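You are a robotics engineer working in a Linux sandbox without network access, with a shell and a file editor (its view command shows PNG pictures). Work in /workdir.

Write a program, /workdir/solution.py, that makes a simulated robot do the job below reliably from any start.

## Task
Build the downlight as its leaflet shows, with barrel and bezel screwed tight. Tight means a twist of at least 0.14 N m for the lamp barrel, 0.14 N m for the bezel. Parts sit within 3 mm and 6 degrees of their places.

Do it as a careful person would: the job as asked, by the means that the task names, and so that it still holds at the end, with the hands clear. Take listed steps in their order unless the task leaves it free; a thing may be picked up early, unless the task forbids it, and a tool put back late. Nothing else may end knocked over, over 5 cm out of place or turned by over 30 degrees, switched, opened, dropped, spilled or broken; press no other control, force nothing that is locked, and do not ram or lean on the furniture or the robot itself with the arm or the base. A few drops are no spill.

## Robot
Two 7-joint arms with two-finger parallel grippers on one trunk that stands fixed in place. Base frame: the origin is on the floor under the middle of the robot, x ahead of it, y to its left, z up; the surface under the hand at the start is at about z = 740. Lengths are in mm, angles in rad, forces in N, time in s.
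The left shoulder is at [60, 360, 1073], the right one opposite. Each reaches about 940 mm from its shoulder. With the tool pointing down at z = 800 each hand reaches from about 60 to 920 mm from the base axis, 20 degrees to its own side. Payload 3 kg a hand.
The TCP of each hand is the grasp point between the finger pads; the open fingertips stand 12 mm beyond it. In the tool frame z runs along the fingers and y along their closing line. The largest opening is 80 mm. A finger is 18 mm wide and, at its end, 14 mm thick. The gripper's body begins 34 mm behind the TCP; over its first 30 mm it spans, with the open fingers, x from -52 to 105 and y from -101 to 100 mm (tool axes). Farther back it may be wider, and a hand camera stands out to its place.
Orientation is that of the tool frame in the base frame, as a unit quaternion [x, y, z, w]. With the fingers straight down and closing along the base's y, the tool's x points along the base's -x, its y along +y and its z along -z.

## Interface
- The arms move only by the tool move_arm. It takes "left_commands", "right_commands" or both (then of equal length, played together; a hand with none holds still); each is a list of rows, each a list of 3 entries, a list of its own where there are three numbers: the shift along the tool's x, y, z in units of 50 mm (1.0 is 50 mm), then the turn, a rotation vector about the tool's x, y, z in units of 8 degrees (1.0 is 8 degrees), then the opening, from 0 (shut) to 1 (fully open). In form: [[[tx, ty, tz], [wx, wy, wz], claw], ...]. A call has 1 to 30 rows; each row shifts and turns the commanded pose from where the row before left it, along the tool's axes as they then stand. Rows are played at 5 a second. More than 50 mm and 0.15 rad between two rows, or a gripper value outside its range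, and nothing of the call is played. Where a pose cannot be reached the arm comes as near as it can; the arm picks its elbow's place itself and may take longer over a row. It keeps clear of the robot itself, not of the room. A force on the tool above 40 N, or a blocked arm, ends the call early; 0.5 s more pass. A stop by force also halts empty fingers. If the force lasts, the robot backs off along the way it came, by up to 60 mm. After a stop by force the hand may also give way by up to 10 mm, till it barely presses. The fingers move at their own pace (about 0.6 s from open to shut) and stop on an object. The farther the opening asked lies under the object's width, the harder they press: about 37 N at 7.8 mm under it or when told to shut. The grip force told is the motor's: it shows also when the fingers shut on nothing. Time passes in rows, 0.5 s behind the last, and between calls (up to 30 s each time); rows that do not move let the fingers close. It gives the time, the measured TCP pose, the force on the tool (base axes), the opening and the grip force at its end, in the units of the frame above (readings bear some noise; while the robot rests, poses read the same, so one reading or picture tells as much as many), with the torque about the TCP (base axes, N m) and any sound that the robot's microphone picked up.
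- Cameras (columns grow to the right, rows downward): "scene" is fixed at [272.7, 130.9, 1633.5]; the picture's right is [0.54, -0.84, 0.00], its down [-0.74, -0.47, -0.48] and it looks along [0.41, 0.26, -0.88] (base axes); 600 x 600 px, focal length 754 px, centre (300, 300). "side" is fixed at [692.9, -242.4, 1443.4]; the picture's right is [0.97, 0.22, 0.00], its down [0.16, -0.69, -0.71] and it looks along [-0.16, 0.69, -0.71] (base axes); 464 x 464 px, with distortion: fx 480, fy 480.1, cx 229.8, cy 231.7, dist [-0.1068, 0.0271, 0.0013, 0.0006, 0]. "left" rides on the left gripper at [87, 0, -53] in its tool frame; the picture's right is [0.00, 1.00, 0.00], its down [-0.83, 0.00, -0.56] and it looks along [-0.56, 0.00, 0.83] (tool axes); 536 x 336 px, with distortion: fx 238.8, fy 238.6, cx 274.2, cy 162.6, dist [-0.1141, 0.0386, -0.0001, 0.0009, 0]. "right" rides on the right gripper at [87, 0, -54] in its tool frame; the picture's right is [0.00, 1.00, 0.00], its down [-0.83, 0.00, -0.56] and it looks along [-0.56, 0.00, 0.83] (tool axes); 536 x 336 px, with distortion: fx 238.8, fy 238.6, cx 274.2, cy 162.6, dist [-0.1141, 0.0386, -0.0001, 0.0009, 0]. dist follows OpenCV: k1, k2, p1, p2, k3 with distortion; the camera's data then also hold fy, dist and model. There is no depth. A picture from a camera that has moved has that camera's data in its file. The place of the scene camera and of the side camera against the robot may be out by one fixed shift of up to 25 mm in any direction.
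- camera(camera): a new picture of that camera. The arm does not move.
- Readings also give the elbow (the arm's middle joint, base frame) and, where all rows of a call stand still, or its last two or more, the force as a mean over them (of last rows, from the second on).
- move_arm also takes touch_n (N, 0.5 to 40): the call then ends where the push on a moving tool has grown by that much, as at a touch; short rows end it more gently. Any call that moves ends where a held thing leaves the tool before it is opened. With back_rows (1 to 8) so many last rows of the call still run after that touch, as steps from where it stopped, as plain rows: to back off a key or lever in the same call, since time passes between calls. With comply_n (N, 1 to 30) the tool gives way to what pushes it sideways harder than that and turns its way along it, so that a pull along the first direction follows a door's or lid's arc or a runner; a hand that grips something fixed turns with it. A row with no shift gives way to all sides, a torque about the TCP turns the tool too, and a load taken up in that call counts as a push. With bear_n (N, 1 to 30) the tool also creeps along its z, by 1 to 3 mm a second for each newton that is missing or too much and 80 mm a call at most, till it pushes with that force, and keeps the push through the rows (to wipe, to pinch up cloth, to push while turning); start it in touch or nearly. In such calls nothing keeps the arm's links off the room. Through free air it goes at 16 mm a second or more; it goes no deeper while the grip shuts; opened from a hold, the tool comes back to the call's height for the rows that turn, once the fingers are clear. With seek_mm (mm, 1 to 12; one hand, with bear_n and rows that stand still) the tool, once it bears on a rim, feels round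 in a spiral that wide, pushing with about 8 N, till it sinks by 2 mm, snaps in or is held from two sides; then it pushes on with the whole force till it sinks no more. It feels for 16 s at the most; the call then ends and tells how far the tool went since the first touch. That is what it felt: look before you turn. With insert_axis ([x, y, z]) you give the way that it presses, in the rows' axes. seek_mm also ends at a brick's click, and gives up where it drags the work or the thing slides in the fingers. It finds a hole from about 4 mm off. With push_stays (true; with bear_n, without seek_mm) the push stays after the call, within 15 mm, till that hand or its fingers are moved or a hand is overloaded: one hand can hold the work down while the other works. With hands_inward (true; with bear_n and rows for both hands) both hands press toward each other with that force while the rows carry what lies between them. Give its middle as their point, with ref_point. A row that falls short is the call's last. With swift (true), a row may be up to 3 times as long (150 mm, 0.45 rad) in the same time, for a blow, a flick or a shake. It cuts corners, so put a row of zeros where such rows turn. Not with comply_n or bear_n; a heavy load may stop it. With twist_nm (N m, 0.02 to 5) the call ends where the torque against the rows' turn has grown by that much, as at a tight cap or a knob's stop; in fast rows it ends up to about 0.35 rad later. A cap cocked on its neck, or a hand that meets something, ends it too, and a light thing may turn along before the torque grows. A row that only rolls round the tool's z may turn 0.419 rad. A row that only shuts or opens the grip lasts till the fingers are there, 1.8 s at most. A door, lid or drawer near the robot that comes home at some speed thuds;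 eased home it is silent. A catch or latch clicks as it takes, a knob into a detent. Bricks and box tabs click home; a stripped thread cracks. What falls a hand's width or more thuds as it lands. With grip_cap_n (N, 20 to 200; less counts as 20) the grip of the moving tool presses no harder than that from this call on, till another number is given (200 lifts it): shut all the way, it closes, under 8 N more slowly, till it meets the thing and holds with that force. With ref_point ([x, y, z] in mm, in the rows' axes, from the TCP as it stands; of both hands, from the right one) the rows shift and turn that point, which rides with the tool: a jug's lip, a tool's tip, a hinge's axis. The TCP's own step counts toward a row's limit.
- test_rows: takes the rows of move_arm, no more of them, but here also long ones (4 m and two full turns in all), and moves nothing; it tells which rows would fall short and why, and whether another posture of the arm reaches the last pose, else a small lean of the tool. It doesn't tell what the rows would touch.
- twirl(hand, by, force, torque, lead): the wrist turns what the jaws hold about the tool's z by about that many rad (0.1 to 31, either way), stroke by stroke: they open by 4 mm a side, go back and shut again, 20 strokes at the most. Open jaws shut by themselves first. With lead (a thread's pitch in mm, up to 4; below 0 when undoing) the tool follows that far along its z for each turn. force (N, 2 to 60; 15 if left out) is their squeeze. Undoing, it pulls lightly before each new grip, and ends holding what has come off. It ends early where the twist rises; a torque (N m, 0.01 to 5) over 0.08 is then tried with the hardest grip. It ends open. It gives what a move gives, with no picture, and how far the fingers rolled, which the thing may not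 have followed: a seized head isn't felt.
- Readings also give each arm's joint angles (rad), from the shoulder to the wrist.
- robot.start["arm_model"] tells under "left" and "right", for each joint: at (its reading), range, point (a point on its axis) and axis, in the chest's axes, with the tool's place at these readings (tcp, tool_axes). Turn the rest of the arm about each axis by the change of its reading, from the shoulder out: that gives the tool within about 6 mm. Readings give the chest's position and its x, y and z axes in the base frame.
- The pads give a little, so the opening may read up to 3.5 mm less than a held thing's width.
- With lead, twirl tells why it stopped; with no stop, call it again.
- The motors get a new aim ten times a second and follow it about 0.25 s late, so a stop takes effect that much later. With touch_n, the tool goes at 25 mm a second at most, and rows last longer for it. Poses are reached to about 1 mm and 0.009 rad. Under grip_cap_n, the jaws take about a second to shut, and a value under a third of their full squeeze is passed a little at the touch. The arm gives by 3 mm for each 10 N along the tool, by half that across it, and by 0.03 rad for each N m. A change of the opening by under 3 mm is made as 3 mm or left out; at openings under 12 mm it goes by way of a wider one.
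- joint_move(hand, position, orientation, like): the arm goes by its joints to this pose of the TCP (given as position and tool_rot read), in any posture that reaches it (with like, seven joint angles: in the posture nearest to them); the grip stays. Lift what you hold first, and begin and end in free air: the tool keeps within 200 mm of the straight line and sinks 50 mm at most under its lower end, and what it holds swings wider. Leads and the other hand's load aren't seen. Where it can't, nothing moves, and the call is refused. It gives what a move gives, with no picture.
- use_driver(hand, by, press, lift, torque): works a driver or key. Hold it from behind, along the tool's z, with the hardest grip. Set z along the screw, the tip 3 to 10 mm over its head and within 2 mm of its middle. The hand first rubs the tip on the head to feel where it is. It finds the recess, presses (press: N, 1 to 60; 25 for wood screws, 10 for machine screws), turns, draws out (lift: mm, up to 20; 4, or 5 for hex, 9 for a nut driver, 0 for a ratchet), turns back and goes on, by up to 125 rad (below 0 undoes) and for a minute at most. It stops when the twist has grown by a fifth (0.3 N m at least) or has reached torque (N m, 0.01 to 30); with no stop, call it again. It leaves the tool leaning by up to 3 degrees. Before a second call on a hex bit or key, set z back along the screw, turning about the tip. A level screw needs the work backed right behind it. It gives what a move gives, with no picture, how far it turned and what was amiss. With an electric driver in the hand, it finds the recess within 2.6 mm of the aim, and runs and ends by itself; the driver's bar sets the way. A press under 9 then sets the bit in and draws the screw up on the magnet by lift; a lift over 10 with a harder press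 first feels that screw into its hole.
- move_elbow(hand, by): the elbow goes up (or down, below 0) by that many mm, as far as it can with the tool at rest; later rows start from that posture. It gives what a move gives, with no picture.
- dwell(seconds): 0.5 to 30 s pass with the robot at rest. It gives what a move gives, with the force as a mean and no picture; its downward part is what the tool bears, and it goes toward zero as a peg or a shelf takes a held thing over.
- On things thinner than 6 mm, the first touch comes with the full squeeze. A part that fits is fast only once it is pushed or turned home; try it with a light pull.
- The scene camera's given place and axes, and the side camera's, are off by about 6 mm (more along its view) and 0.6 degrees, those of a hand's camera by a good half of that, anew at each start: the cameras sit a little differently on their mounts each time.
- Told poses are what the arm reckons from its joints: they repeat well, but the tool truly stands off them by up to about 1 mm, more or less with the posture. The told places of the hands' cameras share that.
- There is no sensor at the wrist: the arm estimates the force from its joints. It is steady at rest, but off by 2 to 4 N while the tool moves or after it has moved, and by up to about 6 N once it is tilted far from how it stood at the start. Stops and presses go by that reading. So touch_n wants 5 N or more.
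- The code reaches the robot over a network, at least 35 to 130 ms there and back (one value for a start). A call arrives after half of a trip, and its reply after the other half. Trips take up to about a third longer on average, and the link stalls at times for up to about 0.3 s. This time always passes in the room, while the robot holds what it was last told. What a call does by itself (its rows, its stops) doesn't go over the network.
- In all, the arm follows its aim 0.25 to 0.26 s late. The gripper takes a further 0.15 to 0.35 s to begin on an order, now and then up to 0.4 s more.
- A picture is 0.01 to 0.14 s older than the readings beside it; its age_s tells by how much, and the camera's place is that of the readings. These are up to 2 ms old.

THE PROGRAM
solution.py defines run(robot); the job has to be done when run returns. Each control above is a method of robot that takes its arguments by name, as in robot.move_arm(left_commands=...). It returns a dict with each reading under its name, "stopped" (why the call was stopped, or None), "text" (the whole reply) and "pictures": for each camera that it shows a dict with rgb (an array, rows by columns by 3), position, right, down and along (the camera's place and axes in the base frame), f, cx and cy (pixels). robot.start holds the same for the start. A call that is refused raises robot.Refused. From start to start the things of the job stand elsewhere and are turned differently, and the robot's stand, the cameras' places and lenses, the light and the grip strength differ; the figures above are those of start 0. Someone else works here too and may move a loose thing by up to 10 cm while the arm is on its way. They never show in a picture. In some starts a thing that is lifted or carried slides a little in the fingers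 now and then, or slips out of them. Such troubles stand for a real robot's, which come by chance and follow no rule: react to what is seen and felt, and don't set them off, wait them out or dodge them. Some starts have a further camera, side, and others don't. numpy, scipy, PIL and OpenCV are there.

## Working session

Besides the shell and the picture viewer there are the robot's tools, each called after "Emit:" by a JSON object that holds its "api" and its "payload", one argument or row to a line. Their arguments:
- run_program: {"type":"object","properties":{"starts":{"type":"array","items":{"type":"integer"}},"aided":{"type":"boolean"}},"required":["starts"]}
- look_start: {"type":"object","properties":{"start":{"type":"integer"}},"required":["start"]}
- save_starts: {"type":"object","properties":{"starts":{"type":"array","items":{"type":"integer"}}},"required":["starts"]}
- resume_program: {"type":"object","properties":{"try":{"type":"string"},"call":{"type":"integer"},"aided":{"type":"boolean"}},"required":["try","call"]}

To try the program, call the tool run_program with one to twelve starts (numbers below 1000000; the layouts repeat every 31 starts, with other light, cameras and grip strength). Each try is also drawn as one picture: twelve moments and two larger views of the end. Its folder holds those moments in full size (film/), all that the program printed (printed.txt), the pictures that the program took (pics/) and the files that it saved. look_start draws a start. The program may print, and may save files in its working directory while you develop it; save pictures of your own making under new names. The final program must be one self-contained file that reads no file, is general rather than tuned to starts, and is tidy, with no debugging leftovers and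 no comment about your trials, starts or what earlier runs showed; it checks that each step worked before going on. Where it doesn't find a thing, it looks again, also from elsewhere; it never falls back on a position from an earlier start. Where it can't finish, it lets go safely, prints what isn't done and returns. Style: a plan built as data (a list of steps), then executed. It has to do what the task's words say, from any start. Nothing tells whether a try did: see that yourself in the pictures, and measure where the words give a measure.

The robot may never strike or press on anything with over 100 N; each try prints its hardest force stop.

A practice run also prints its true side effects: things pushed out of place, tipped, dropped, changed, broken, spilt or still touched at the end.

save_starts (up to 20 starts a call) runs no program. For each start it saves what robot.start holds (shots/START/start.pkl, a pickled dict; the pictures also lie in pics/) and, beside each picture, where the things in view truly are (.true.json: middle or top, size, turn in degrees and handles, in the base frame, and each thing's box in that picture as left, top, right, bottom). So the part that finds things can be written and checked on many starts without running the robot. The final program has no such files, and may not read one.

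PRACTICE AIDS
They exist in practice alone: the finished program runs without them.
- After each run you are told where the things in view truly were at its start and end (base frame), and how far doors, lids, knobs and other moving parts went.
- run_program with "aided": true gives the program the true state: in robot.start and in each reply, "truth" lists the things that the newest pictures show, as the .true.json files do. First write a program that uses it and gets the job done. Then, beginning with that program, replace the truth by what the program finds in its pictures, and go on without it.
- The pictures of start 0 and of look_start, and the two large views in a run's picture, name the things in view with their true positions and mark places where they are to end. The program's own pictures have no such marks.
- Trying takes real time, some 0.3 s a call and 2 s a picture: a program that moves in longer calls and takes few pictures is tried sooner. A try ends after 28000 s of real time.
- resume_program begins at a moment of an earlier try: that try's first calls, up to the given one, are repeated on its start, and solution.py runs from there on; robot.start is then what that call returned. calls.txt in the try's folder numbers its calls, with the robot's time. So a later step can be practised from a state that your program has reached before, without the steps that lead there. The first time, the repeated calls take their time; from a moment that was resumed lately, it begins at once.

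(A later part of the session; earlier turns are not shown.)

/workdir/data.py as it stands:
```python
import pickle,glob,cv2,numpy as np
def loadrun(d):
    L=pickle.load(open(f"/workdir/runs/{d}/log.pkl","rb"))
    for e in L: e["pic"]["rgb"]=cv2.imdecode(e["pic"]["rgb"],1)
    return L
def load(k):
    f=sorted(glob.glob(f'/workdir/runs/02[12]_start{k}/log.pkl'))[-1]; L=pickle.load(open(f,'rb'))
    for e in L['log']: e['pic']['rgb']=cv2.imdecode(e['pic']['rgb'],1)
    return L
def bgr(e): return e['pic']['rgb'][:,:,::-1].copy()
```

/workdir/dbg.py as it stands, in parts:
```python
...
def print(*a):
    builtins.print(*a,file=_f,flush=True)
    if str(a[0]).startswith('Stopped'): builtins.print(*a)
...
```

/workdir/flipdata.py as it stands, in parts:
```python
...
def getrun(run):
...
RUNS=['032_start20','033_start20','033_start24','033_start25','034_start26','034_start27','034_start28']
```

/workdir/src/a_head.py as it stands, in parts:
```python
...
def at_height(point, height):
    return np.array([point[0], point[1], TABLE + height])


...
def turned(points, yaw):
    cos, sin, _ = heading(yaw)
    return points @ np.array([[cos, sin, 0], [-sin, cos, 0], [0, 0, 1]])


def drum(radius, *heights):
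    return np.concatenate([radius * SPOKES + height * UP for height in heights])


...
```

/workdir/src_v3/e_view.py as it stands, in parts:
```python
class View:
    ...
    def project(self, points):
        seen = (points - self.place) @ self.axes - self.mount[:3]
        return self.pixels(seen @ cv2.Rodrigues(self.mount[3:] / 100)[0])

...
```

```bash
cd /workdir && cat src/i_job.py
```

```text
# ---------------------------------------------------------------- the job


@dataclass(frozen=True)
class Fit:
    """How a part is held and how it goes on. Heights are those of its foot above the table."""
    part: Part
    grip: float    # the TCP above the foot
    width: float   # between the pads
    rim: float     # where it would be caught if it were off its place
    seat: float    # where it comes to rest
    play: tuple    # how far under and over its seat it may be felt to be
    crown: Part    # what the top of the lamp then looks like
    key: float = 0  # the turn after which it fits again, 0 for any


def lamp_with(name, top, edge, *rims):
    return Part(f"lamp with the {name}", 32, top, edge, rims)


SINK_FIT = Fit(SINK, 45.5, 39, 0, 0, (0, 0), SINK, 180)
CLIP_FITS = [Fit(clip, 21.5, 14.2, 18.7, 8.8, (-3, 7), SINK, 360) for clip in CLIPS]
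LED_FIT = Fit(LED, 13.5, 32.9, 46, 40, (-3, 3), lamp_with("LED module", 47.5, LED.edge, 17, 6.5), 180)
BARREL_FIT = Fit(BARREL, 24, 47.7, 40, 36.5, (-2.2, 1.8), lamp_with("barrel", 70.5, BARREL.edge, 20.5, 22.5))
REFLECTOR_FIT = Fit(REFLECTOR, 26, 38.9, 66, 53, (-4, 4), lamp_with("reflector", 70, Edge((drum(20, 0, -3.5),), 1), 18, 20))
LENS_FIT = Fit(LENS, 16, 38.5, 70, 67.3, (-2.2, 1.4), lamp_with("lens", 79, Edge((drum(20, 0, -9),)), 20))
BEZEL_FIT = Fit(BEZEL, 23, 59.2, 65, 65, (-2.2, 1.3), lamp_with("bezel", 85.8, Edge((drum(29.8, 0),)), 17, 30))
PITCHES = (0, -10, 10, -20, 20, -30, 30)
TIPPING = (25, -50)   # the pitches at which a clip is gripped and let go to give it a quarter turn
ROLLING = (28, -56)   # the same for a round part
LOWEST = 13.5         # the TCP above the table with the fingertips just clear of it
FEEL = 0.9 * block(range(-3, 4), range(-2, 3), [0])   # where to try when a part is caught: forward, sideways
LIGHT_PUSH, FIRM_PUSHES, TIGHT = 11, (25, 27, 29, 29), 0.18
TRIES = 8


def dip(pitch):
    """How much lower the fingers' lowest corner is when they are pitched."""
    return max(0.0, 12 * np.cos(np.radians(pitch)) + 9 * abs(np.sin(np.radians(pitch))) - 12)


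def approach(top, grip, pitch):
    """Two places to look at a part from, and where the TCP grips it."""
    return [top + 105 * UP, top + (45 + 1.7 * max(pitch, 0)) * UP, at_height(top, grip + dip(pitch))]


def opening_for(width):
    return min(80, width + 18)


class Builder(Scout):
    """The steps of the job."""

    def __init__(self, robot):
        super().__init__(Hand(robot))
        self.creep = np.zeros(3)   # how the hand gives way sideways for each mm that it presses down
        self.blocked = []          # yaws at which the hand met something on its way down to the part in question

    def persist(self, action, arguments):
        """Does a step, looking the table over and starting anew whenever something is lost."""
        for attempt in range(TRIES):
            try:
                if attempt:
                    self.rise()
                    self.survey()
                return action(self, *arguments)
            except Lost as trouble:
                reason = trouble
                print("LOST", trouble)  #DBG
        raise Failed(reason)

    def rise(self):
        hand = self.hand
        hand.glide(at_height(hand.aim, max(hand.aim[2] - TABLE, 150)))
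        if not hand.hold:
            hand.jaws(80)

    def withdraw(self):
        """Puts down what the hand may still hold and lifts it clear."""
        with suppress(Lost, Failed, self.hand.robot.Refused):
            if self.hand.hold:
                self.rise()
                self.lay_down(self.hand.pitch)
        with suppress(Lost, self.hand.robot.Refused):
            self.hand.glide(at_height(self.hand.aim, 200))

    # ------------------------------------------------------------ picking up

    def ways_to(self, top, grip, width, yaws, pitches, spared):
        """The postures, the best first, in which the open fingers can come down to either side of a part."""
        yaws = [yaw for yaw in yaws if all(abs(wrap(yaw - other)) > 40 for other in self.blocked)]
        return self.pilot.postures(lambda _, pitch: approach(top, grip, pitch), yaws, pitches, opening_for(width), spared)

    def grip(self, part, point, yaw, narrowest, widest):
        """Comes down on a point and shuts the fingers."""
        hand, opening = self.hand, self.hand.opening
        hand.glide(at_height(point, hand.aim[2] - TABLE), yaw=yaw)
        if not hand.glide(point - (hand.position - hand.aim), touch_n=10):
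            self.blocked.append(hand.yaw)
            raise Lost(f"something is in the way to the {part.name}")
        hand.jaws(0)
        print("   grip", hand.position - point, hand.width)  #DBG
        if not narrowest < hand.width < widest:
            hand.jaws(opening)
            raise Lost(f"the {part.name} is not between the fingers")
        self.blocked = []

    def lift(self, hold):
        hand = self.hand
        hand.hold = hold
        del self.places[hold.part]
        self.mark()
        hand.glide(hand.aim + 20 * UP, step=10)
        hand.glide(hand.aim + 100 * UP)

    def way_to_take(self, fit):
        """The posture for picking a part up, if possible one from which it can go on the lamp, and the grip's height."""
        part, place = fit.part, self.places[fit.part]
        grip = max(LOWEST, place.top[2] - TABLE + fit.grip - part.top)
        yaws, spared = (both_ways(place.yaw), (part, "holder")) if part in CLIPS else (YAWS, (part,))
        postures = self.ways_to(place.top, grip, fit.width, yaws, PITCHES, spared)
        for posture in postures:
            if self.placing(fit, place.level_pitch(*posture[:2]), place.yaw - posture[0], 0):
                return posture, grip
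        return next(iter(postures), None), grip

    def take(self, fit):
        """Picks a loose part up."""
        hand, part = self.hand, fit.part
        if part in CLIPS:
            self.set_upright(fit)
        place, (posture, grip) = self.places[part], self.way_to_take(fit)
        if posture is None:
            raise Failed(f"the {part.name} is out of reach")
        print("take", part.name, posture)  #DBG
        hand.jaws(opening_for(fit.width))
        self.pilot.travel(approach(place.top, grip, posture[1])[0], posture)
        views = []
        for station, span in enumerate((15, 5)):
            if station:
                hand.glide(approach(place.top, grip, posture[1])[station])
            views.append(self.eye.look())
            top = self.eye.locate(views[-1:], part, place.top, span)
            if top is None:
                raise Lost(f"the {part.name} is not where it was")
            print("   seen", turned(top - place.top, -hand.yaw))  #DBG
            place.top = np.r_[top[:2], place.top[2]]
        if part is SINK:
            place.yaw = pockets_yaw(views, top, range(0, 180, 4))
        elif part is LED:
            place.yaw = holes_yaw(views[1], top)
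        elif part in CLIPS and place.lie is LEVEL:
            place.yaw = clip_yaw(views, top, self.eye.table)
        yaw = hand.yaw + (wrap(place.yaw - hand.yaw, 180) if part in CLIPS else 0)
        self.grip(part, approach(place.top, grip, posture[1])[2], yaw, fit.width - 2.5, fit.width + 2.5)
        pitch, top = place.level_pitch(hand.yaw, hand.pitch), (place.top - hand.position) @ hand.tool
        solid = block((-34, 14), (-11, 11), (-23, 6)) if part in CLIPS else drum(part.radius + 2, -8 - part.top, 2)
        hold = Hold(part, hand.width, top + turned(solid, place.yaw) @ attitude(hand.yaw, pitch), place.yaw - hand.yaw,
                    pitch, (attitude(0, pitch) @ top - part.top * UP) * [1, 0, 1])
        if part in ROUND:
            xs, ys = np.arange(-1, 1, 0.02) * (fit.width / 2 + 3), np.arange(-1, 1, 0.04) * fit.width / 4
            hold.view = self.eye.look()
            hold.face = place.top + turned(block(xs, ys, [0]), hand.yaw).reshape(len(xs), -1, 3)
        self.lift(hold)

    def set_upright(self, fit):
        """Sees to it that a clip is the right way up and within reach."""
        for _ in range(TRIES):
            if self.places[fit.part].lie is None:
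                self.examine(fit.part)
            place = self.places[fit.part]
            if place.settled() and not place.lie.roll and self.way_to_take(fit)[0] is not None:
                return
            self.shift_clip(fit)
        raise Failed(f"the {fit.part.name} does not turn the right way up")

    def shift_clip(self, fit):
        """Carries a clip to a free place, with a quarter turn about its length if it needs one and there is room."""
        hand, clip, place = self.hand, fit.part, self.places[fit.part]
        roll = place.lie.roll
        height = 0 if place.settled() and place.lie is not LEVEL else place.top[2] - TABLE
        by_ends = place.top + CLIP_MIDDLE * heading(place.yaw), max(LOWEST, height + 9), CLIP_LENGTH
        by_sides = place.top, max(LOWEST, height + 2), fit.width
        crosswise = both_ways(place.yaw + 90)
        legward = [yaw for yaw in crosswise if roll == 180 or abs(wrap(yaw - place.yaw - roll)) < 1]
        askew = by_ends[0], by_sides[1], CLIP_LENGTH - 4
        ways = [(by_ends, legward, TIPPING[:1]), (by_sides, both_ways(place.yaw), PITCHES), (by_ends, crosswise, PITCHES),
                (askew, [yaw for yaw in YAWS if abs(wrap(yaw - place.yaw, 180)) < 55], PITCHES)]
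        for spared, ((top, grip, width), yaws, pitches) in product([(clip,), (clip, "holder")], ways):
            postures = self.ways_to(top, grip, width, yaws, pitches, spared)
            if len(postures):
                break
        else:
            raise Failed(f"the {clip.name} is out of reach")
        yaw, pitch, _ = postures[0]
        print("shift", clip.name, postures[0], width, grip)  #DBG
        hand.jaws(opening_for(width))
        self.pilot.travel(approach(top, grip, pitch)[1], postures[0])
        self.grip(clip, approach(top, grip, pitch)[2], yaw, 5, width + 6)
        self.lift(Hold(clip, hand.width, block((-30, 30), (-30, 30), (-5, 30))))
        twist = place.yaw + (-90 if roll < 0 else 90) - yaw
        self.lay_down(*((TIPPING[1], 0) if yaws is legward else (pitch, twist)))
        self.places[clip] = Place(at_height(hand.position, 7), 0, None)

    # ------------------------------------------------------------ putting down

    def lower(self, target, depth):
        """Steps down through target till the hand is held up, but no more than a little past depth under it."""
        hand = self.hand
        hand.glide(target + 4 * UP, touch_n=8)
        lag = hand.position - hand.aim
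        for down in np.arange(-2.2, depth + 6.5, 1.2):
            hand.glide(target - down * UP - lag)
            print("      ", round(down, 1), hand.position - target, hand.force)  #DBG
            if hand.position[2] - target[2] + down > 1.2:
                break
        hand.glide(hand.position - lag + 0.3 * UP)

    def let_go(self):
        hand = self.hand
        width, hand.hold = hand.hold.width, None
        hand.jaws(width + 12)
        hand.glide(hand.aim + 60 * UP)

    def set_down(self, spot, posture):
        """Lowers what the hand holds till it stands on the table."""
        hold = self.hand.hold
        height = 30 if hold.part in CLIPS else 15 - hold.offset[2]
        self.pilot.travel(at_height(spot, height + 70), posture)
        self.hand.glide(at_height(spot, height + 20))
        self.lower(at_height(spot, height - 5), height - LOWEST)

    def free_place(self, pitch, twist=None, swing=()):
        """A free place for what the hand holds, and a posture of this pitch for putting it there.

        With a twist, there is to be room for tipping it over with the hand turned by that much."""
        hand, room = self.hand, self.room
        spots = room.area(250, 25, 0).reshape(-1, 3)
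        margin = np.minimum(room.margin(spots), room.gap(spots, room.posts) - 60)
        for spot in spots[np.argsort(apart(spots, hand.position) / 50 - margin.clip(None, 30))[:40]]:
            def stations(yaw, pitch):
                return [station + step * heading(yaw) for station in approach(spot, LOWEST + 2, pitch)[::2] for step in (-12, 12)]

            yaws = YAWS
            if twist is not None:
                tipping = self.pilot.postures(stations, YAWS, TIPPING[:1], opening_for(CLIP_LENGTH), sweep=(-12, 12))
                yaws = wrap(np.unique(tipping[:, 0]) - twist)
            for posture in self.pilot.postures(stations, yaws, [pitch], hand.width + 12, near=hand.yaw, swing=swing)[:1]:
                print("lay down", spot, posture)  #DBG
                return spot, posture
        raise Failed(f"there is no place for the {hand.hold.part.name}")

    def lay_down(self, pitch, twist=None):
        self.set_down(*self.free_place(pitch, twist))
        self.let_go()

    def roll_over(self, quarters):
        """Stands the held round part on a free place and turns it by quarters, taking a new grip for each."""
        hand, hold = self.hand, self.hand.hold
        part, low = hold.part, LOWEST + 3
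        spot, posture = self.free_place(hand.pitch, swing=ROLLING)
        yaw, _, swivel = posture
        self.set_down(spot, posture)
        for quarter in range(quarters, 0, -1):
            self.let_go()
            self.pilot.travel(at_height(spot, 75), [yaw, ROLLING[0], swivel])
            middle = at_height(spot, max(low, part.radius if quarter % 2 else part.top / 2))
            self.grip(part, middle, yaw, hold.width - 3, hold.width + 3)
            hand.hold = hold
            hand.glide(at_height(spot, 60))
            self.pilot.travel(at_height(spot, 60), [yaw, ROLLING[1], swivel])
            self.lower(at_height(spot, part.radius + 9), part.radius + 14 - low)
        self.let_go()

    def site_margin(self, spots, yaw):
        """How much room is left if the lamp stands on these spots with its pockets along yaw."""
        room = self.room
        things = [name for name in room.posts if name not in ("lamp", SINK)]
        gaps = [room.gap(spots + step * heading(yaw), things) - reach
                for step, reach in ((-PADDLE_REACH, 34), (0, 45), (PADDLE_REACH, 34))]
        return np.min([room.margin(spots), *gaps], 0)

    def make_room(self):
        """Moves the heat sink to a free place unless it has one."""
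        hand, lamp = self.hand, self.lamp
        spots, yaws = self.room.area(250, 10, SINK.top).reshape(-1, 3), (90, 60, 120, 30, 150, 0)
        margins = np.array([self.site_margin(spots, yaw).clip(None, 20) for yaw in yaws])
        merit = margins - np.abs(np.subtract(yaws, 90))[:, None] / 20 - apart(spots, lamp.top) / 50
        sites = [(spots[best % len(spots)], yaws[best // len(spots)]) for best in np.argsort(-merit.ravel())[:60]]
        enough = min(0, margins.max() - 10)
        print("site", [self.site_margin(lamp.top[None], yaw)[0].round() for yaw in yaws], sites[0], margins.max())  #DBG
        if not hand.hold:
            if max(self.site_margin(lamp.top[None], yaw)[0] for yaw in yaws) >= enough:
                self.find_lamp(0, SINK)
                if self.site_margin(lamp.top[None], lamp.yaw)[0] >= enough:
                    self.find_lamp(self.across(), SINK)
                    return
            self.places[SINK] = Place(lamp.top, lamp.yaw)
            lamp.top, lamp.yaw = sites[0]
            self.mark()
            self.take(SINK_FIT)
        hold, self.gauged = hand.hold, np.zeros(3)
        for site in sites:
            lamp.top, lamp.yaw = site
            placing = self.placing(SINK_FIT, hold.pitch, hold.twist, hand.yaw)
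            if placing:
                self.set_down(lamp.top - turned(hold.offset, placing[1][0]), placing[1])
                self.let_go()
                self.mark()
                self.find_lamp(self.across(), SINK)
                return
        self.lay_down(hand.pitch)
        raise Lost("the heat sink cannot be set in a free place as it is held")

    # ------------------------------------------------------------ putting on

    def goal(self, fit, side):
        return self.pocket(side) if fit.part in CLIPS else self.lamp.top

    def placing(self, fit, pitch, twist, near):
        """The side of the lamp and the posture for putting on a part that is turned by twist against the hand."""
        for side in [side for side in (0, 180) if side not in self.filled] if fit.part in CLIPS else [0]:
            def stations(*_):
                return [at_height(self.goal(fit, side), fit.seat + fit.grip + rise) for rise in (0, 90)]

            yaws = YAWS
            if fit.key:
                yaws = wrap(self.lamp.yaw + side - twist, fit.key) + fit.key * np.arange(-1, 2)
                yaws = yaws[np.abs(yaws) < 200]
            for posture in self.pilot.postures(stations, yaws, [pitch], fit.width + 10, ("lamp", fit.part), near)[:1]:
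                return side, posture
        return None

    def slid(self):
        """How far the held part is seen to have slid down in the fingers. For a clip that cannot be seen."""
        hold = self.hand.hold
        return slide(hold.view, self.eye.look(), hold.face) if hold.view else 0.0

    def feel_in(self, fit, side, posture):
        """Lowers the held part on its place, then on the places round it, till it goes down to its seat."""
        hand, depth = self.hand, fit.rim - fit.seat
        target = at_height(self.goal(fit, side), fit.rim) - turned(hand.hold.offset, posture[0])
        print("put", fit.part.name, side, posture, hand.hold.offset, self.lamp)  #DBG
        self.pilot.travel(target + 25 * UP, posture, ("lamp",))
        headroom, sideways = (4, 2.5) if fit.part in CLIPS else (0, 1.2)
        slid = self.slid()
        for step in sorted(FEEL, key=lambda step: np.hypot(step[0], step[1] * sideways))[:21]:
            self.lower(target + turned(step, hand.yaw) + (slid + headroom) * UP, depth + headroom)
            slid = self.slid()
            short = hand.position[2] - target[2] - slid + depth - 0.3
            print("   feel", *step[:2].round(1), round(short, 1), "short")  #DBG
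            if fit.play[0] < short < fit.play[1]:
                return True
            hand.glide(at_height(hand.aim, target[2] - TABLE + slid + headroom + 5))
        return False

    def set_in(self, fit):
        """Takes the held part to the lamp and leaves it in its place."""
        hand, hold = self.hand, self.hand.hold
        placing = self.placing(fit, hold.pitch, hold.twist, hand.yaw)
        if placing:
            self.find_lamp(placing[1][0], self.crown)
            placing = self.placing(fit, hold.pitch, hold.twist, hand.yaw)
        self.offered = fit.part
        if not (placing and self.feel_in(fit, *placing)):
            self.rise()
            self.lay_down(hand.pitch)
            raise Lost(f"the {fit.part.name} does not go on as it is held")
        self.let_go()

    def put_on(self, fit):
        """Fetches a part, sets it on the lamp and checks that it sits there."""
        if fit.part in self.places:
            self.take(fit)
        if self.hand.hold:
            self.set_in(fit)
        views = self.find_lamp(self.across(), fit.crown)
        if fit.part in CLIPS:
            seen = {side: self.eye.locate(views, fit.part, self.pocket(side), 12) for side in (0, 180)}
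            print("   paddles", [None if seen[side] is None else turned(seen[side] - self.pocket(side), -self.lamp.yaw - side) for side in seen])  #DBG
            self.filled = [side for side, paddle in seen.items()
                           if paddle is not None and np.linalg.norm(paddle - self.pocket(side)) < 3]
            self.mark()
            if len(self.filled) <= CLIPS.index(fit.part):
                raise Lost(f"the {fit.part.name} does not sit in its pocket")
        self.to_fit.remove(fit.part)

    # ------------------------------------------------------------ screwing

    def stroke(self, push, turns):
        """Presses the fingertips on the lamp's top and turns clockwise in steps.

        Returns the mean torque, or None if the hand was stopped."""
        hand, touch = self.hand, self.lamp.top + TIP * UP
        hand.glide(touch + 15 * UP, touch + 3 * UP)
        lag, rest = hand.position - hand.aim, hand.force[2]
        depth, torques = 0.3 * push, []
        for turn in (0, 0, *turns):
            if not hand.glide(touch - lag + depth * (self.creep - UP), yaw=hand.yaw - turn, step=4):
                hand.glide(hand.aim + 30 * UP)
                return None
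            print("      ", turn, round(depth, 1), hand.position - touch, hand.force, hand.torque)  #DBG
            if turn:
                torques.append(hand.torque)
                self.creep -= 0.5 * (hand.position - touch) * [1, 1, 0] / depth
            depth = np.clip(depth + 0.3 * (push + rest - hand.force[2]), 2, 18)
        self.crown = replace(self.crown, top=hand.position[2] - TIP - TABLE + 0.3)
        self.lamp.top = at_height(self.lamp.top, self.crown.top)
        hand.glide(hand.position - lag + UP, step=4)
        hand.glide(hand.aim + 30 * UP)
        return np.mean(torques)

    def idle_torque(self):
        """What the torque reads while the hand turns clockwise in free air."""
        hand, torques = self.hand, []
        for _ in range(10):
            hand.glide(hand.aim, yaw=hand.yaw - 5)
            torques.append(hand.torque)
        return np.mean(torques)

    def screw(self, radius, seat):
        """Screws down the ring on top of the lamp, whose top then is at the height seat.

        Only the table's friction holds the lamp, and that grows with the push. So when the lamp turns along under a
        firm push, the thread has borne a firm twist."""
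        hand, lamp = self.hand, self.lamp
        hand.jaws(2 * radius - 14)

        def stations(yaw, _):
            return [lamp.top + TIP * UP, lamp.top + 85 * UP + 30 * heading(yaw)]

        posture = self.pilot.best(stations, YAWS, [0], hand.opening, ("lamp",), 60, (0, 60, 120))
        print("screw", posture)  #DBG
        self.watch(posture)
        for _ in range(20):
            self.stroke(LIGHT_PUSH, [30] * (4 if self.crown.top > seat + 0.8 else 2))
            print("stroke", round(self.crown.top, 2))  #DBG
            if self.watch(posture) > 25 and self.crown.top < seat + 1.5:
                break
        else:
            raise Failed("the ring does not screw down")
        turned_along = False
        for push in FIRM_PUSHES:
            idle = self.idle_torque()
            self.pilot.travel(lamp.top + 40 * UP, posture, ("lamp",))
            torque = self.stroke(push, [5] * 10)
            turn = self.watch(posture)
            print("tighten", push, torque and round(torque - idle, 3), round(idle, 3), round(turn), self.crown.top)  #DBG
            turned_along |= torque is not None and turn > 20
            if torque is not None and torque - idle > TIGHT:
                break
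        else:
            if not turned_along:
                raise Failed("the ring does not get tight")
        self.mark()


PLAN = [
    ("look the table over", Builder.explore),
    ("calibrate the hand's camera", Builder.calibrate),
    ("give the heat sink room", Builder.make_room),
    ("put the first clip in", Builder.put_on, CLIP_FITS[0]),
    ("put the second clip in", Builder.put_on, CLIP_FITS[1]),
    ("set the LED module on its pins", Builder.put_on, LED_FIT),
    ("set the barrel on", Builder.put_on, BARREL_FIT),
    ("screw the barrel tight", Builder.screw, 21.4, 66),
    ("put the reflector in", Builder.put_on, REFLECTOR_FIT),
    ("lay the lens on", Builder.put_on, LENS_FIT),
    ("set the bezel on", Builder.put_on, BEZEL_FIT),
    ("screw the bezel tight", Builder.screw, 25, 81.3),
]


def run(robot):
    builder = Builder(robot)
    for number, (words, action, *arguments) in enumerate(PLAN):
        print("==", words)  #DBG
        try:
            builder.persist(action, arguments)
        except (Failed, robot.Refused) as trouble:
            print(f"Stopped: {trouble}. Not done: {'; '.join(step[0] for step in PLAN[number:])}.")
            builder.eye.look()  #DBG
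            break
    builder.withdraw()
```

```bash
cd /workdir && cat flipdata.py t51.py exp_side.py exp_flip.py ed.py vlib.py; ls runs | tail -30; df -h /workdir | tail -1
```

```text
from vlib import *
import re
PT={'LED module':LED,'barrel':BARREL,'reflector':REFLECTOR,'lens':LENS,'bezel':BEZEL}
def getrun(run):
    L=loadrun(run); txt=open(f'/workdir/runs/{run}/out.txt').read()
    m=re.findall(r'mount .*?\[(.*?)\] \[(.*?)\]',txt)[-1]; mount=np.array(m[0].split(),float); shift=np.array(m[1].split(),float)
    def V(k):
        v=View(L[k]['pic'],L[k]['opening'],mount); v.place=v.place-shift; return v
    t,ok=V(0).at(grid((580,320),100,4,0)); table=np.median(t[ok],0)
    out=[]
    for blk in txt.split('FLIP ')[1:]:
        part=PT[blk.split('\n')[0]]; ks=[int(k) for k in re.findall(r'pic (\d+) call',blk.split('VIEWS')[1].split('OVERVIEW')[0])]
        ts=[t for k in ks for t in L[k]['truth'] if t['name']==TN[part]]
        if ts: out.append((part,ts[0],[V(k) for k in ks]))
    ks=[int(k) for k in re.findall(r'pic (\d+) call',txt.split('OVERVIEW')[1])][:-1]
    T={(t['name'],tuple(t['centre'])):t for k in ks for t in L[k]['truth']}
    r=list(map(float,re.search(r'room (\S+) (\S+) (\S+)',txt).groups()))
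    return dict(close=out,over=[V(k) for k in ks],truth=list(T.values()),table=table,room=r,first=[V(k) for k in range(6)],L=L,V=V)
RUNS=['032_start20','033_start20','033_start24','033_start25','034_start26','034_start27','034_start28']
from flipdata import *
import builtins
rows=[]
for run in RUNS:
    D=getrun(run)
    for part,t,vs in D['close']: rows.append((run,part,t['tilt'],np.array(t['centre']),vs[:3],D['table']))
    txt=open(f'runs/{run}/out.txt').read()
    for blk in txt.split('FLIP ')[1:]:
        part=PT[blk.split('\n')[0]]; ks=[int(k) for k in re.findall(r'pic (\d+) call',blk)][:2]
        ts=[t for t in D['L'][ks[0]]['truth'] if t['name']==TN[part]]
        if ts and ts[0]['tilt']==0 and part is BARREL: rows.append((run,part,0,np.array(ts[0]['centre']),[D['V'](k) for k in ks],D['table']))
import vlib; vlib.print=lambda *a:None
for run,part,tilt,c,vs,table in sorted(rows,key=lambda r:(r[1].name,r[2])):
    eye=Eye(None); eye.table=table; g=at_height(c,part.top)
    S=eye.sightings(vs,part,g,22); top=adjust([(g,S)])[0] if S else None
    s=''
    if S:
        s=f'{top-g} miss {np.array([np.linalg.norm(v.project(top)-p) for v,p in S])}'
        R=np.arange(13,28,.25); P=top+np.multiply.outer(R,SPOKES)
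        pr=np.mean([np.median(np.linalg.norm(np.gradient(v.at(P)[0],axis=0),axis=-1),axis=1) for v in vs],0)
        if part in(BARREL,LENS): s+=' '+''.join(str(min(9,int(x*200))) for x in pr)
    print(run[4:],f'{part.name:11s}',f'{tilt:3d}',len(S),'of',len(vs),s)


def _views(b, top):
    def stations(yaw, _):
        return [top + 75 * UP + 25 * heading(yaw)]
    return b.tour(stations, b.three_sides(stations)) + b.tour(lambda y, p: [top + 105 * UP, top + 45 * UP], b.pilot.postures(lambda y, p: [top + 45 * UP], YAWS, [0], 80)[:1])


def _true(b, name):
    for t in _log[-1]["truth"]:
        if t["name"] == name:
            return np.array(t["centre"])


def _invert_bezel(b):
    hand = b.hand
    b.take(BEZEL_FIT)
    hold = hand.hold
    spots = b.room.area(250, 25, 0).reshape(-1, 3)
    margin = np.minimum(b.room.margin(spots), b.room.gap(spots, b.room.posts) - 60)
    for spot in spots[np.argsort(-margin)[:40]]:
        ps = b.pilot.postures(lambda y, p: [at_height(spot, 66 if p < 0 else 17)], YAWS, [hand.pitch], 70, swing=(28, -90))
        if len(ps):
            break
    yaw, _, swivel = ps[0]
    b.set_down(spot, ps[0])
    b.let_go()
    b.pilot.travel(at_height(spot, 75), [yaw, 28, swivel])
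    b.grip(BEZEL, at_height(spot, 17), yaw, 50, 70)
    hand.hold = hold
    hand.glide(at_height(spot, 90))
    b.pilot.travel(at_height(spot, 90), [yaw, -89, swivel])
    b.pilot.travel(at_height(spot, 66), [yaw, -89, swivel])
    hand.hold = None
    hand.jaws(80)
    b.pilot.travel(at_height(spot, 130), [yaw, -89, swivel])
    b.pilot.travel(at_height(spot, 150), [yaw, 0, swivel])


def _flip(b):
    for fit, name in ((BEZEL_FIT, "bezel"), (BARREL_FIT, "lamp barrel"), (REFLECTOR_FIT, "reflector")):
        print("FLIP", fit.part.name)
        try:
            if fit is BEZEL_FIT:
                _invert_bezel(b)
            else:
                b.take(fit)
                b.roll_over(1)
        except (Lost, Failed) as e:
            print("LOST", e)
        spot = at_height(b.hand.position, 30)
        b.rise()
        b.pilot.travel(at_height(spot, 150), [b.hand.yaw, 0, b.hand.joints[2]])
        b.eye.look()
        if _true(b, name) is not None:
            spot = at_height(_true(b, name), 30)
        b.places[fit.part] = Place(spot)
        b.mark()
        b.room.posts[fit.part][:, 2:] = 32, 50
        print("VIEWS", fit.part.name)
        _views(b, spot)
    print("OVERVIEW")
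    b.overview(CORNERS + SIDES)
    raise Failed("experiment over")


PLAN[2:] = [("flip", _flip)]


def _views(b, top):
    def stations(yaw, _):
        return [top + 75 * UP + 25 * heading(yaw)]
    return b.tour(stations, b.three_sides(stations)) + b.tour(lambda y, p: [top + 105 * UP, top + 45 * UP], b.pilot.postures(lambda y, p: [top + 45 * UP], YAWS, [0], 80)[:1])


def _flip(b):
    quarters = 1 + int(b.hand.robot.start["left_position"][0] * 10) % 2 if False else _QU
    for fit in (BEZEL_FIT, BARREL_FIT, REFLECTOR_FIT, LED_FIT)[:2 + quarters]:
        print("FLIP", fit.part.name)
        try:
            b.take(fit)
            b.roll_over(quarters)
        except (Lost, Failed) as e:
            print("LOST", e)
        spot = at_height(b.hand.position, fit.part.top)
        b.rise()
        b.places[fit.part] = Place(spot)
        b.mark()
        print("VIEWS", fit.part.name)
        _views(b, spot)
    print("OVERVIEW")
    b.overview(CORNERS + SIDES)
    raise Failed("experiment over")


_QU = 2
PLAN[2:] = [("flip", _flip)]
def sub(p,old,new,cnt=1):
    p='/workdir/src/'+p; s=open(p).read(); assert old in s,(p,old); open(p,'w').write(s.replace(old,new,cnt))
def between(p,a,b,new):
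    p='/workdir/src/'+p; s=open(p).read(); i=s.index(a); j=s.index(b,i) if b else len(s); open(p,'w').write(s[:i]+new+s[j:])
import glob as _g
for _f in sorted(_g.glob('/workdir/src/[a-z]_*.py')): exec(compile(open(_f).read(),_f,'exec'))
from data import *; from mont import mont
import time,sys
np.set_printoptions(precision=2,suppress=True,linewidth=200)
def views(L,mount,pred=lambda l:True): return [View(e['pic'],e['opening'],mount) for e in L['log'] if pred(e['label'])]
def survey(l): return l[0]=='s' and len(l)==2
def truths(L):
    T={}
    for e in L['log']:
        if survey(e['label']):
            for t in e['truth']: T[(t['name'],tuple(t['centre']))]=t
    return list(T.values())
TN={SINK:'heat sink',LED:'led module',BARREL:'lamp barrel',REFLECTOR:'reflector',LENS:'frosted lens',BEZEL:'bezel'}
def tabof(V):
    t,ok=V[0].at(grid((580,320),100,4,0)); return np.median(t[ok],0)
def tpos(T,p): return np.r_[[t for t in T if t['name']==TN[p]][0]['centre'][:2],740+p.top]
def peak(v,p,c,tab,span=12,colour=True):
    G=grid(c,span+52,1.5,c[2]-740);s=likeness(v,p,G,tab,colour);s[np.linalg.norm(G-c,axis=-1)>span]=np.nan
    if np.isnan(s).all(): return None,0
    i=np.unravel_index(np.nanargmax(s),s.shape);return G[i],s[i]
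028_start7
028_start8
029_start3
029_start4
029_start5
029_start8
030_start13
030_start14
030_start15
030_start16
030_start17
030_start18
030_start19
030_start9
031_start14
031_start16
031_start18
031_start19
031_start20
031_start21
031_start22
031_start23
032_start13
032_start20
033_start20
033_start24
033_start25
034_start26
034_start27
034_start28
/dev/vda        252G  3.8G   78G   5% /
```

```bash
cd /workdir && cat > t52.py <<'EOF'
from flipdata import *
import vlib; vlib.print=lambda *a:None
from PIL import Image
def covered(view, table):
    light, warm, green = (view.tones - table).transpose(2, 0, 1)
    return view.clear * np.where((np.hypot(warm, 1.5 * green) < 0.06) & (light > -1), -1, 1)
tiles=[]
for run in RUNS:
    D=getrun(run)
    for part,t,vs in D['close']:
        c=np.array(t['centre']); row=[]
        for v in vs[:3]:
            w=covered(v,D['table']); p=v.project(c[None])[0].round().astype(int)
            M=np.float32([[1,0,70-p[0]],[0,1,70-p[1]]])
            a=cv2.warpAffine(v.rgb,M,(140,140)).astype(np.uint8); b=cv2.warpAffine(((w+1)*127).astype(np.float32),M,(140,140)).astype(np.uint8)
            row+= [a,np.dstack([b]*3)]
        while len(row)<6: row.append(np.zeros((140,140,3),np.uint8))
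        im=np.hstack(row).copy(); cv2.putText(im,f"{run[-2:]} {part.name} {t['tilt']}",(2,12),0,0.4,(255,0,0)); tiles.append(im)
        print(run,part.name,t['tilt'],t['yaw'],c,t['size'])
while len(tiles)%2: tiles.append(np.zeros_like(tiles[0]))
n=len(tiles)//2
Image.fromarray(np.hstack([np.vstack(tiles[:n]),np.vstack(tiles[n:])])).save('pics/t52.png')
EOF
python3 t52.py
```

```text
032_start20 barrel 180 98.0 [486. 226. 757.] [48.0, 48.0, 34.0]
032_start20 reflector 0 71.0 [516. 517. 750.] [40.0, 40.0, 20.0]
032_start20 bezel 0 -163.0 [439. 328. 750.] [60.0, 60.0, 21.0]
032_start20 LED module 180 -73.0 [481. 377. 744.] [34.0, 34.0, 8.0]
032_start20 lens 180 8.0 [481. 451. 746.] [40.0, 40.0, 12.0]
033_start20 bezel 0 -128.0 [440. 354. 750.] [60.0, 60.0, 21.0]
033_start20 barrel 180 110.0 [536. 202. 757.] [48.0, 48.0, 34.0]
033_start20 reflector 0 74.0 [518. 518. 750.] [40.0, 40.0, 20.0]
033_start20 LED module 180 156.0 [436. 252. 744.] [34.0, 34.0, 8.0]
033_start24 bezel 0 131.0 [418. 337. 750.] [60.0, 60.0, 21.0]
033_start24 barrel 180 123.0 [629. 253. 757.] [48.0, 48.0, 34.0]
033_start24 reflector 180 -29.0 [553. 327. 750.] [40.0, 40.0, 20.0]
033_start24 LED module 180 37.0 [451. 404. 744.] [34.0, 34.0, 8.0]
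033_start25 bezel 0 6.0 [447. 459. 750.] [60.0, 60.0, 21.0]
033_start25 barrel 180 107.0 [589. 452. 757.] [48.0, 48.0, 34.0]
033_start25 reflector 180 88.0 [497. 302. 750.] [40.0, 40.0, 20.0]
033_start25 LED module 180 169.0 [540. 383. 744.] [34.0, 34.0, 8.0]
034_start26 bezel 180 2.0 [451. 217. 750.] [60.0, 60.0, 21.0]
034_start26 barrel 90 165.0 [555. 185. 764.] [48.0, 48.0, 34.0]
034_start26 reflector 90 -135.0 [529. 304. 760.] [40.0, 40.0, 20.0]
034_start27 bezel 180 102.0 [499. 314. 750.] [60.0, 60.0, 21.0]
034_start27 barrel 90 -60.0 [596. 229. 764.] [48.0, 48.0, 34.0]
034_start27 reflector 90 135.0 [672. 146. 760.] [40.0, 40.0, 20.0]
034_start28 bezel 0 140.0 [658. 108. 750.] [60.0, 60.0, 21.0]
034_start28 barrel 90 -1.0 [748. 209. 764.] [48.0, 48.0, 34.0]
034_start28 reflector 90 -76.0 [559. 118. 760.] [40.0, 40.0, 20.0]
```

View /workdir/pics/t52.png

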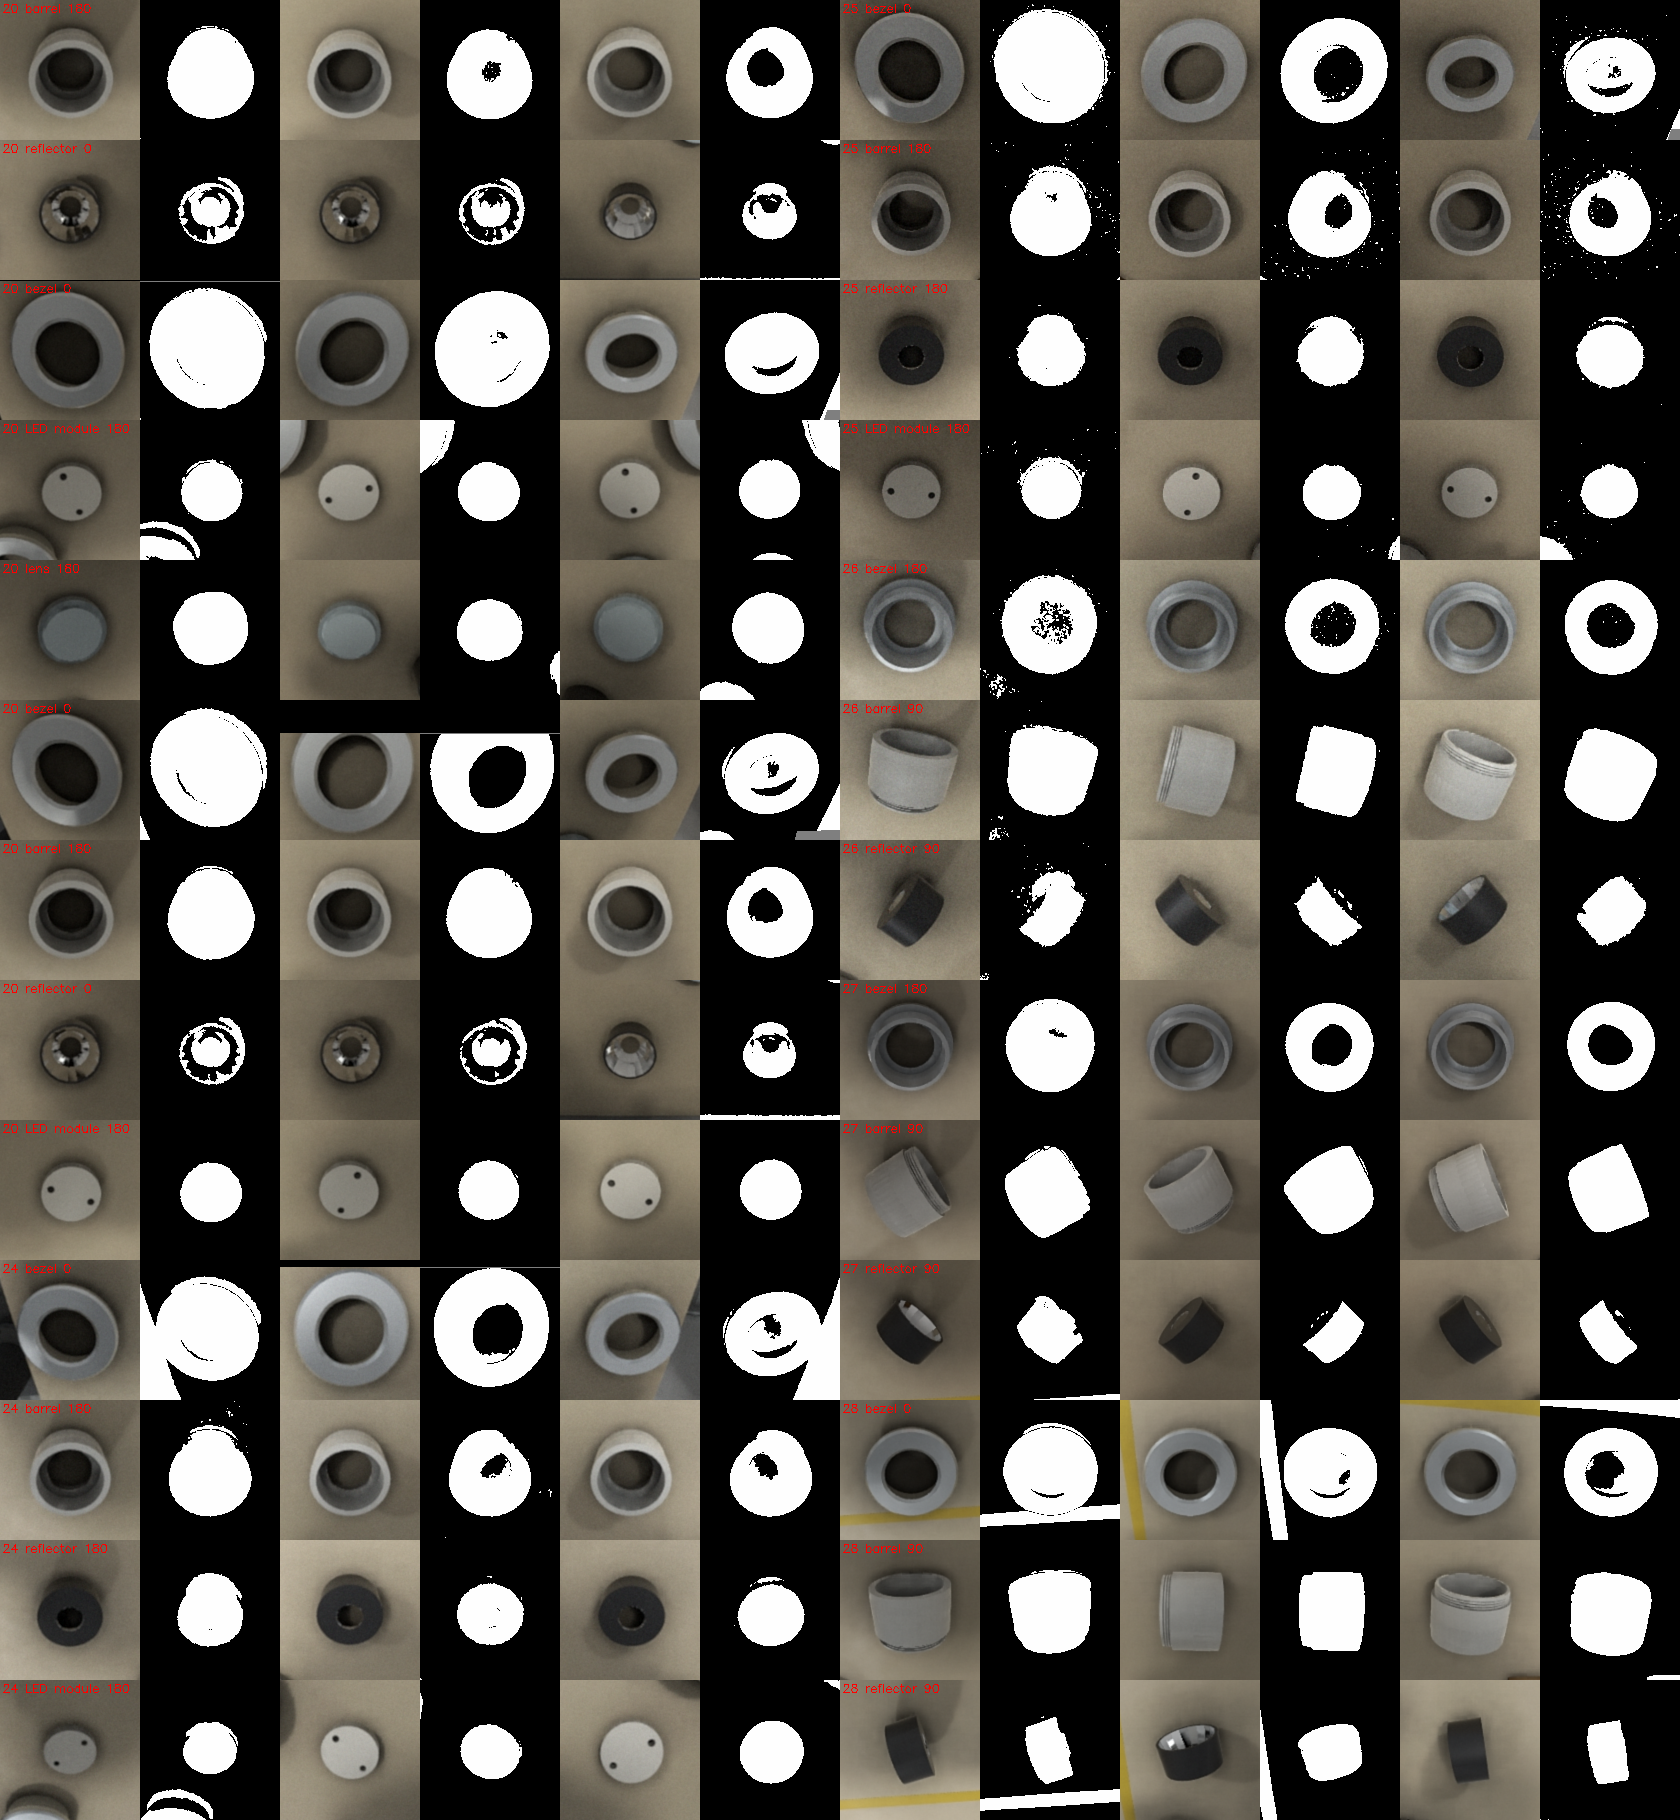

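```bash
cd /workdir && cat > t53.py <<'EOF'
from flipdata import *
import vlib; vlib.print=lambda *a:None
from scipy.optimize import minimize
def is_bare(tones, table):
    light, warm, green = np.moveaxis(tones - table, -1, 0)
    return (np.hypot(warm, 1.5 * green) < 0.06) & (light > -1)
def drum_pose(views, part, guess, table):
    weights = [view.clear * (2 * ndimage.binary_fill_holes(~is_bare(view.tones, table)) - 1) for view in views]
    def misfit(values, height, corners):
        total = 0
        for view, weight in zip(views, weights):
            pixels = view.project(at_height(values, height) + turned(corners, 5 * values[2]))
            inside = cv2.fillConvexPoly(np.zeros(weight.shape, np.uint8), cv2.convexHull(pixels.round().astype(np.int32)), 1)
            total -= weight[inside > 0].sum()
        return total
    standing = drum(part.radius, -part.top / 2, part.top / 2)
    fits=[]
    for roll, yaw in [(180,0)]+[(90,y) for y in range(0,180,30)]:
        first=np.r_[guess[:2],yaw/5]
        f=minimize(misfit, first, (part.radius, standing[:, ::-1]) if roll==90 else (part.top/2, standing), method="Nelder-Mead", options=dict(initial_simplex=first+np.r_[[np.zeros(3)],5*np.eye(3)],xatol=0.5,fatol=20))
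        fits.append((f.fun,roll,f.x,f.nfev))
    return fits
rng=np.random.default_rng(0)
for run in RUNS:
    D=getrun(run)
    for part,t,vs in D['close']:
        if t['tilt']==0: continue
        c=np.array(t['centre']); t0=time.time()
        fits=drum_pose(vs[:3],part,c+rng.uniform(-10,10,3),D['table']); b=min(fits,key=lambda f:f[0])
        print(run[-2:],f'{part.name:11s}',t['tilt'],t['yaw'],'->',b[1],b[2][:2]-c[:2],round(5*b[2][2]%180),'stand',round(fits[0][0]),'lie',[round(f[0]) for f in fits[1:]],round(time.time()-t0,1))
EOF
python3 t53.py
```

```text
20 barrel      180 98.0 -> 180 [ 0.42 -0.22] 18 stand -16994 lie [-15363, -15366, -15362, -15444, -15461, -15449] 0.2
20 LED module  180 -73.0 -> 180 [ 0.87 -0.68] 148 stand -8026 lie [-4102, -4102, -4105, -4168, -4175, -4139] 0.2
20 lens        180 8.0 -> 180 [ 0.67 -0.36] 39 stand -10741 lie [-5867, -5873, -5732, -5730, -5761, -5554] 0.2
20 barrel      180 110.0 -> 180 [ 0.23 -0.54] 44 stand -17334 lie [-15436, -15445, -15609, -15600, -15592, -15461] 0.2
20 LED module  180 156.0 -> 180 [ 0.56 -1.22] 173 stand -8048 lie [-4195, -4201, -4199, -4220, -4207, -4193] 0.2
24 barrel      180 123.0 -> 180 [-0.18  0.36] 32 stand -15216 lie [-13838, -13826, -13845, -14195, -14210, -14206] 0.2
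24 reflector   180 -29.0 -> 180 [-0.27  0.19] 13 stand -8672 lie [-7203, -7193, -7182, -7354, -7370, -7366] 0.2
24 LED module  180 37.0 -> 180 [-0.2   0.92] 11 stand -7293 lie [-4014, -3188, -4002, -4021, -4013, -4030] 0.2
25 barrel      180 107.0 -> 180 [0.38 0.3 ] 3 stand -15112 lie [-13482, -13499, -13480, -14051, -14035, -14044] 0.2
25 reflector   180 88.0 -> 180 [0.49 0.53] 64 stand -9499 lie [-7748, -7748, -7662, -7660, -7731, -7749] 0.2
25 LED module  180 169.0 -> 180 [1.2  0.91] 179 stand -7222 lie [-3726, -3789, -3805, -3636, -3650, -3629] 0.2
26 bezel       180 2.0 -> 180 [-0.57  1.1 ] 37 stand -18655 lie [-9734, -9741, -9762, -9760, -9689, -9588] 0.2
26 barrel      90 165.0 -> 90 [-0.13  1.2 ] 75 stand -15078 lie [-14734, -17741, -17739, -17741, -14776, -14762] 0.2
26 reflector   90 -135.0 -> 90 [ 0.03 -0.05] 137 stand -4484 lie [-6492, -6513, -6490, -6516, -6491, -6490] 0.2
27 bezel       180 102.0 -> 180 [0.02 0.15] 11 stand -16370 lie [-8391, -8421, -8382, -8424, -8381, -8410] 0.2
27 barrel      90 -60.0 -> 90 [-0.09 -0.14] 31 stand -12841 lie [-14862, -14864, -14865, -12575, -12528, -12489] 0.3
27 reflector   90 135.0 -> 90 [-0.19  0.83] 44 stand -2513 lie [-4636, -4641, -4646, -4669, -4635, -4650] 0.3
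28 barrel      90 -1.0 -> 90 [0.61 0.76] 90 stand -13357 lie [-12901, -15751, -15715, -15764, -15794, -12884] 0.2
28 reflector   90 -76.0 -> 90 [0.27 0.59] 15 stand -3422 lie [-6340, -6329, -6354, -6347, -6327, -6346] 0.3
```

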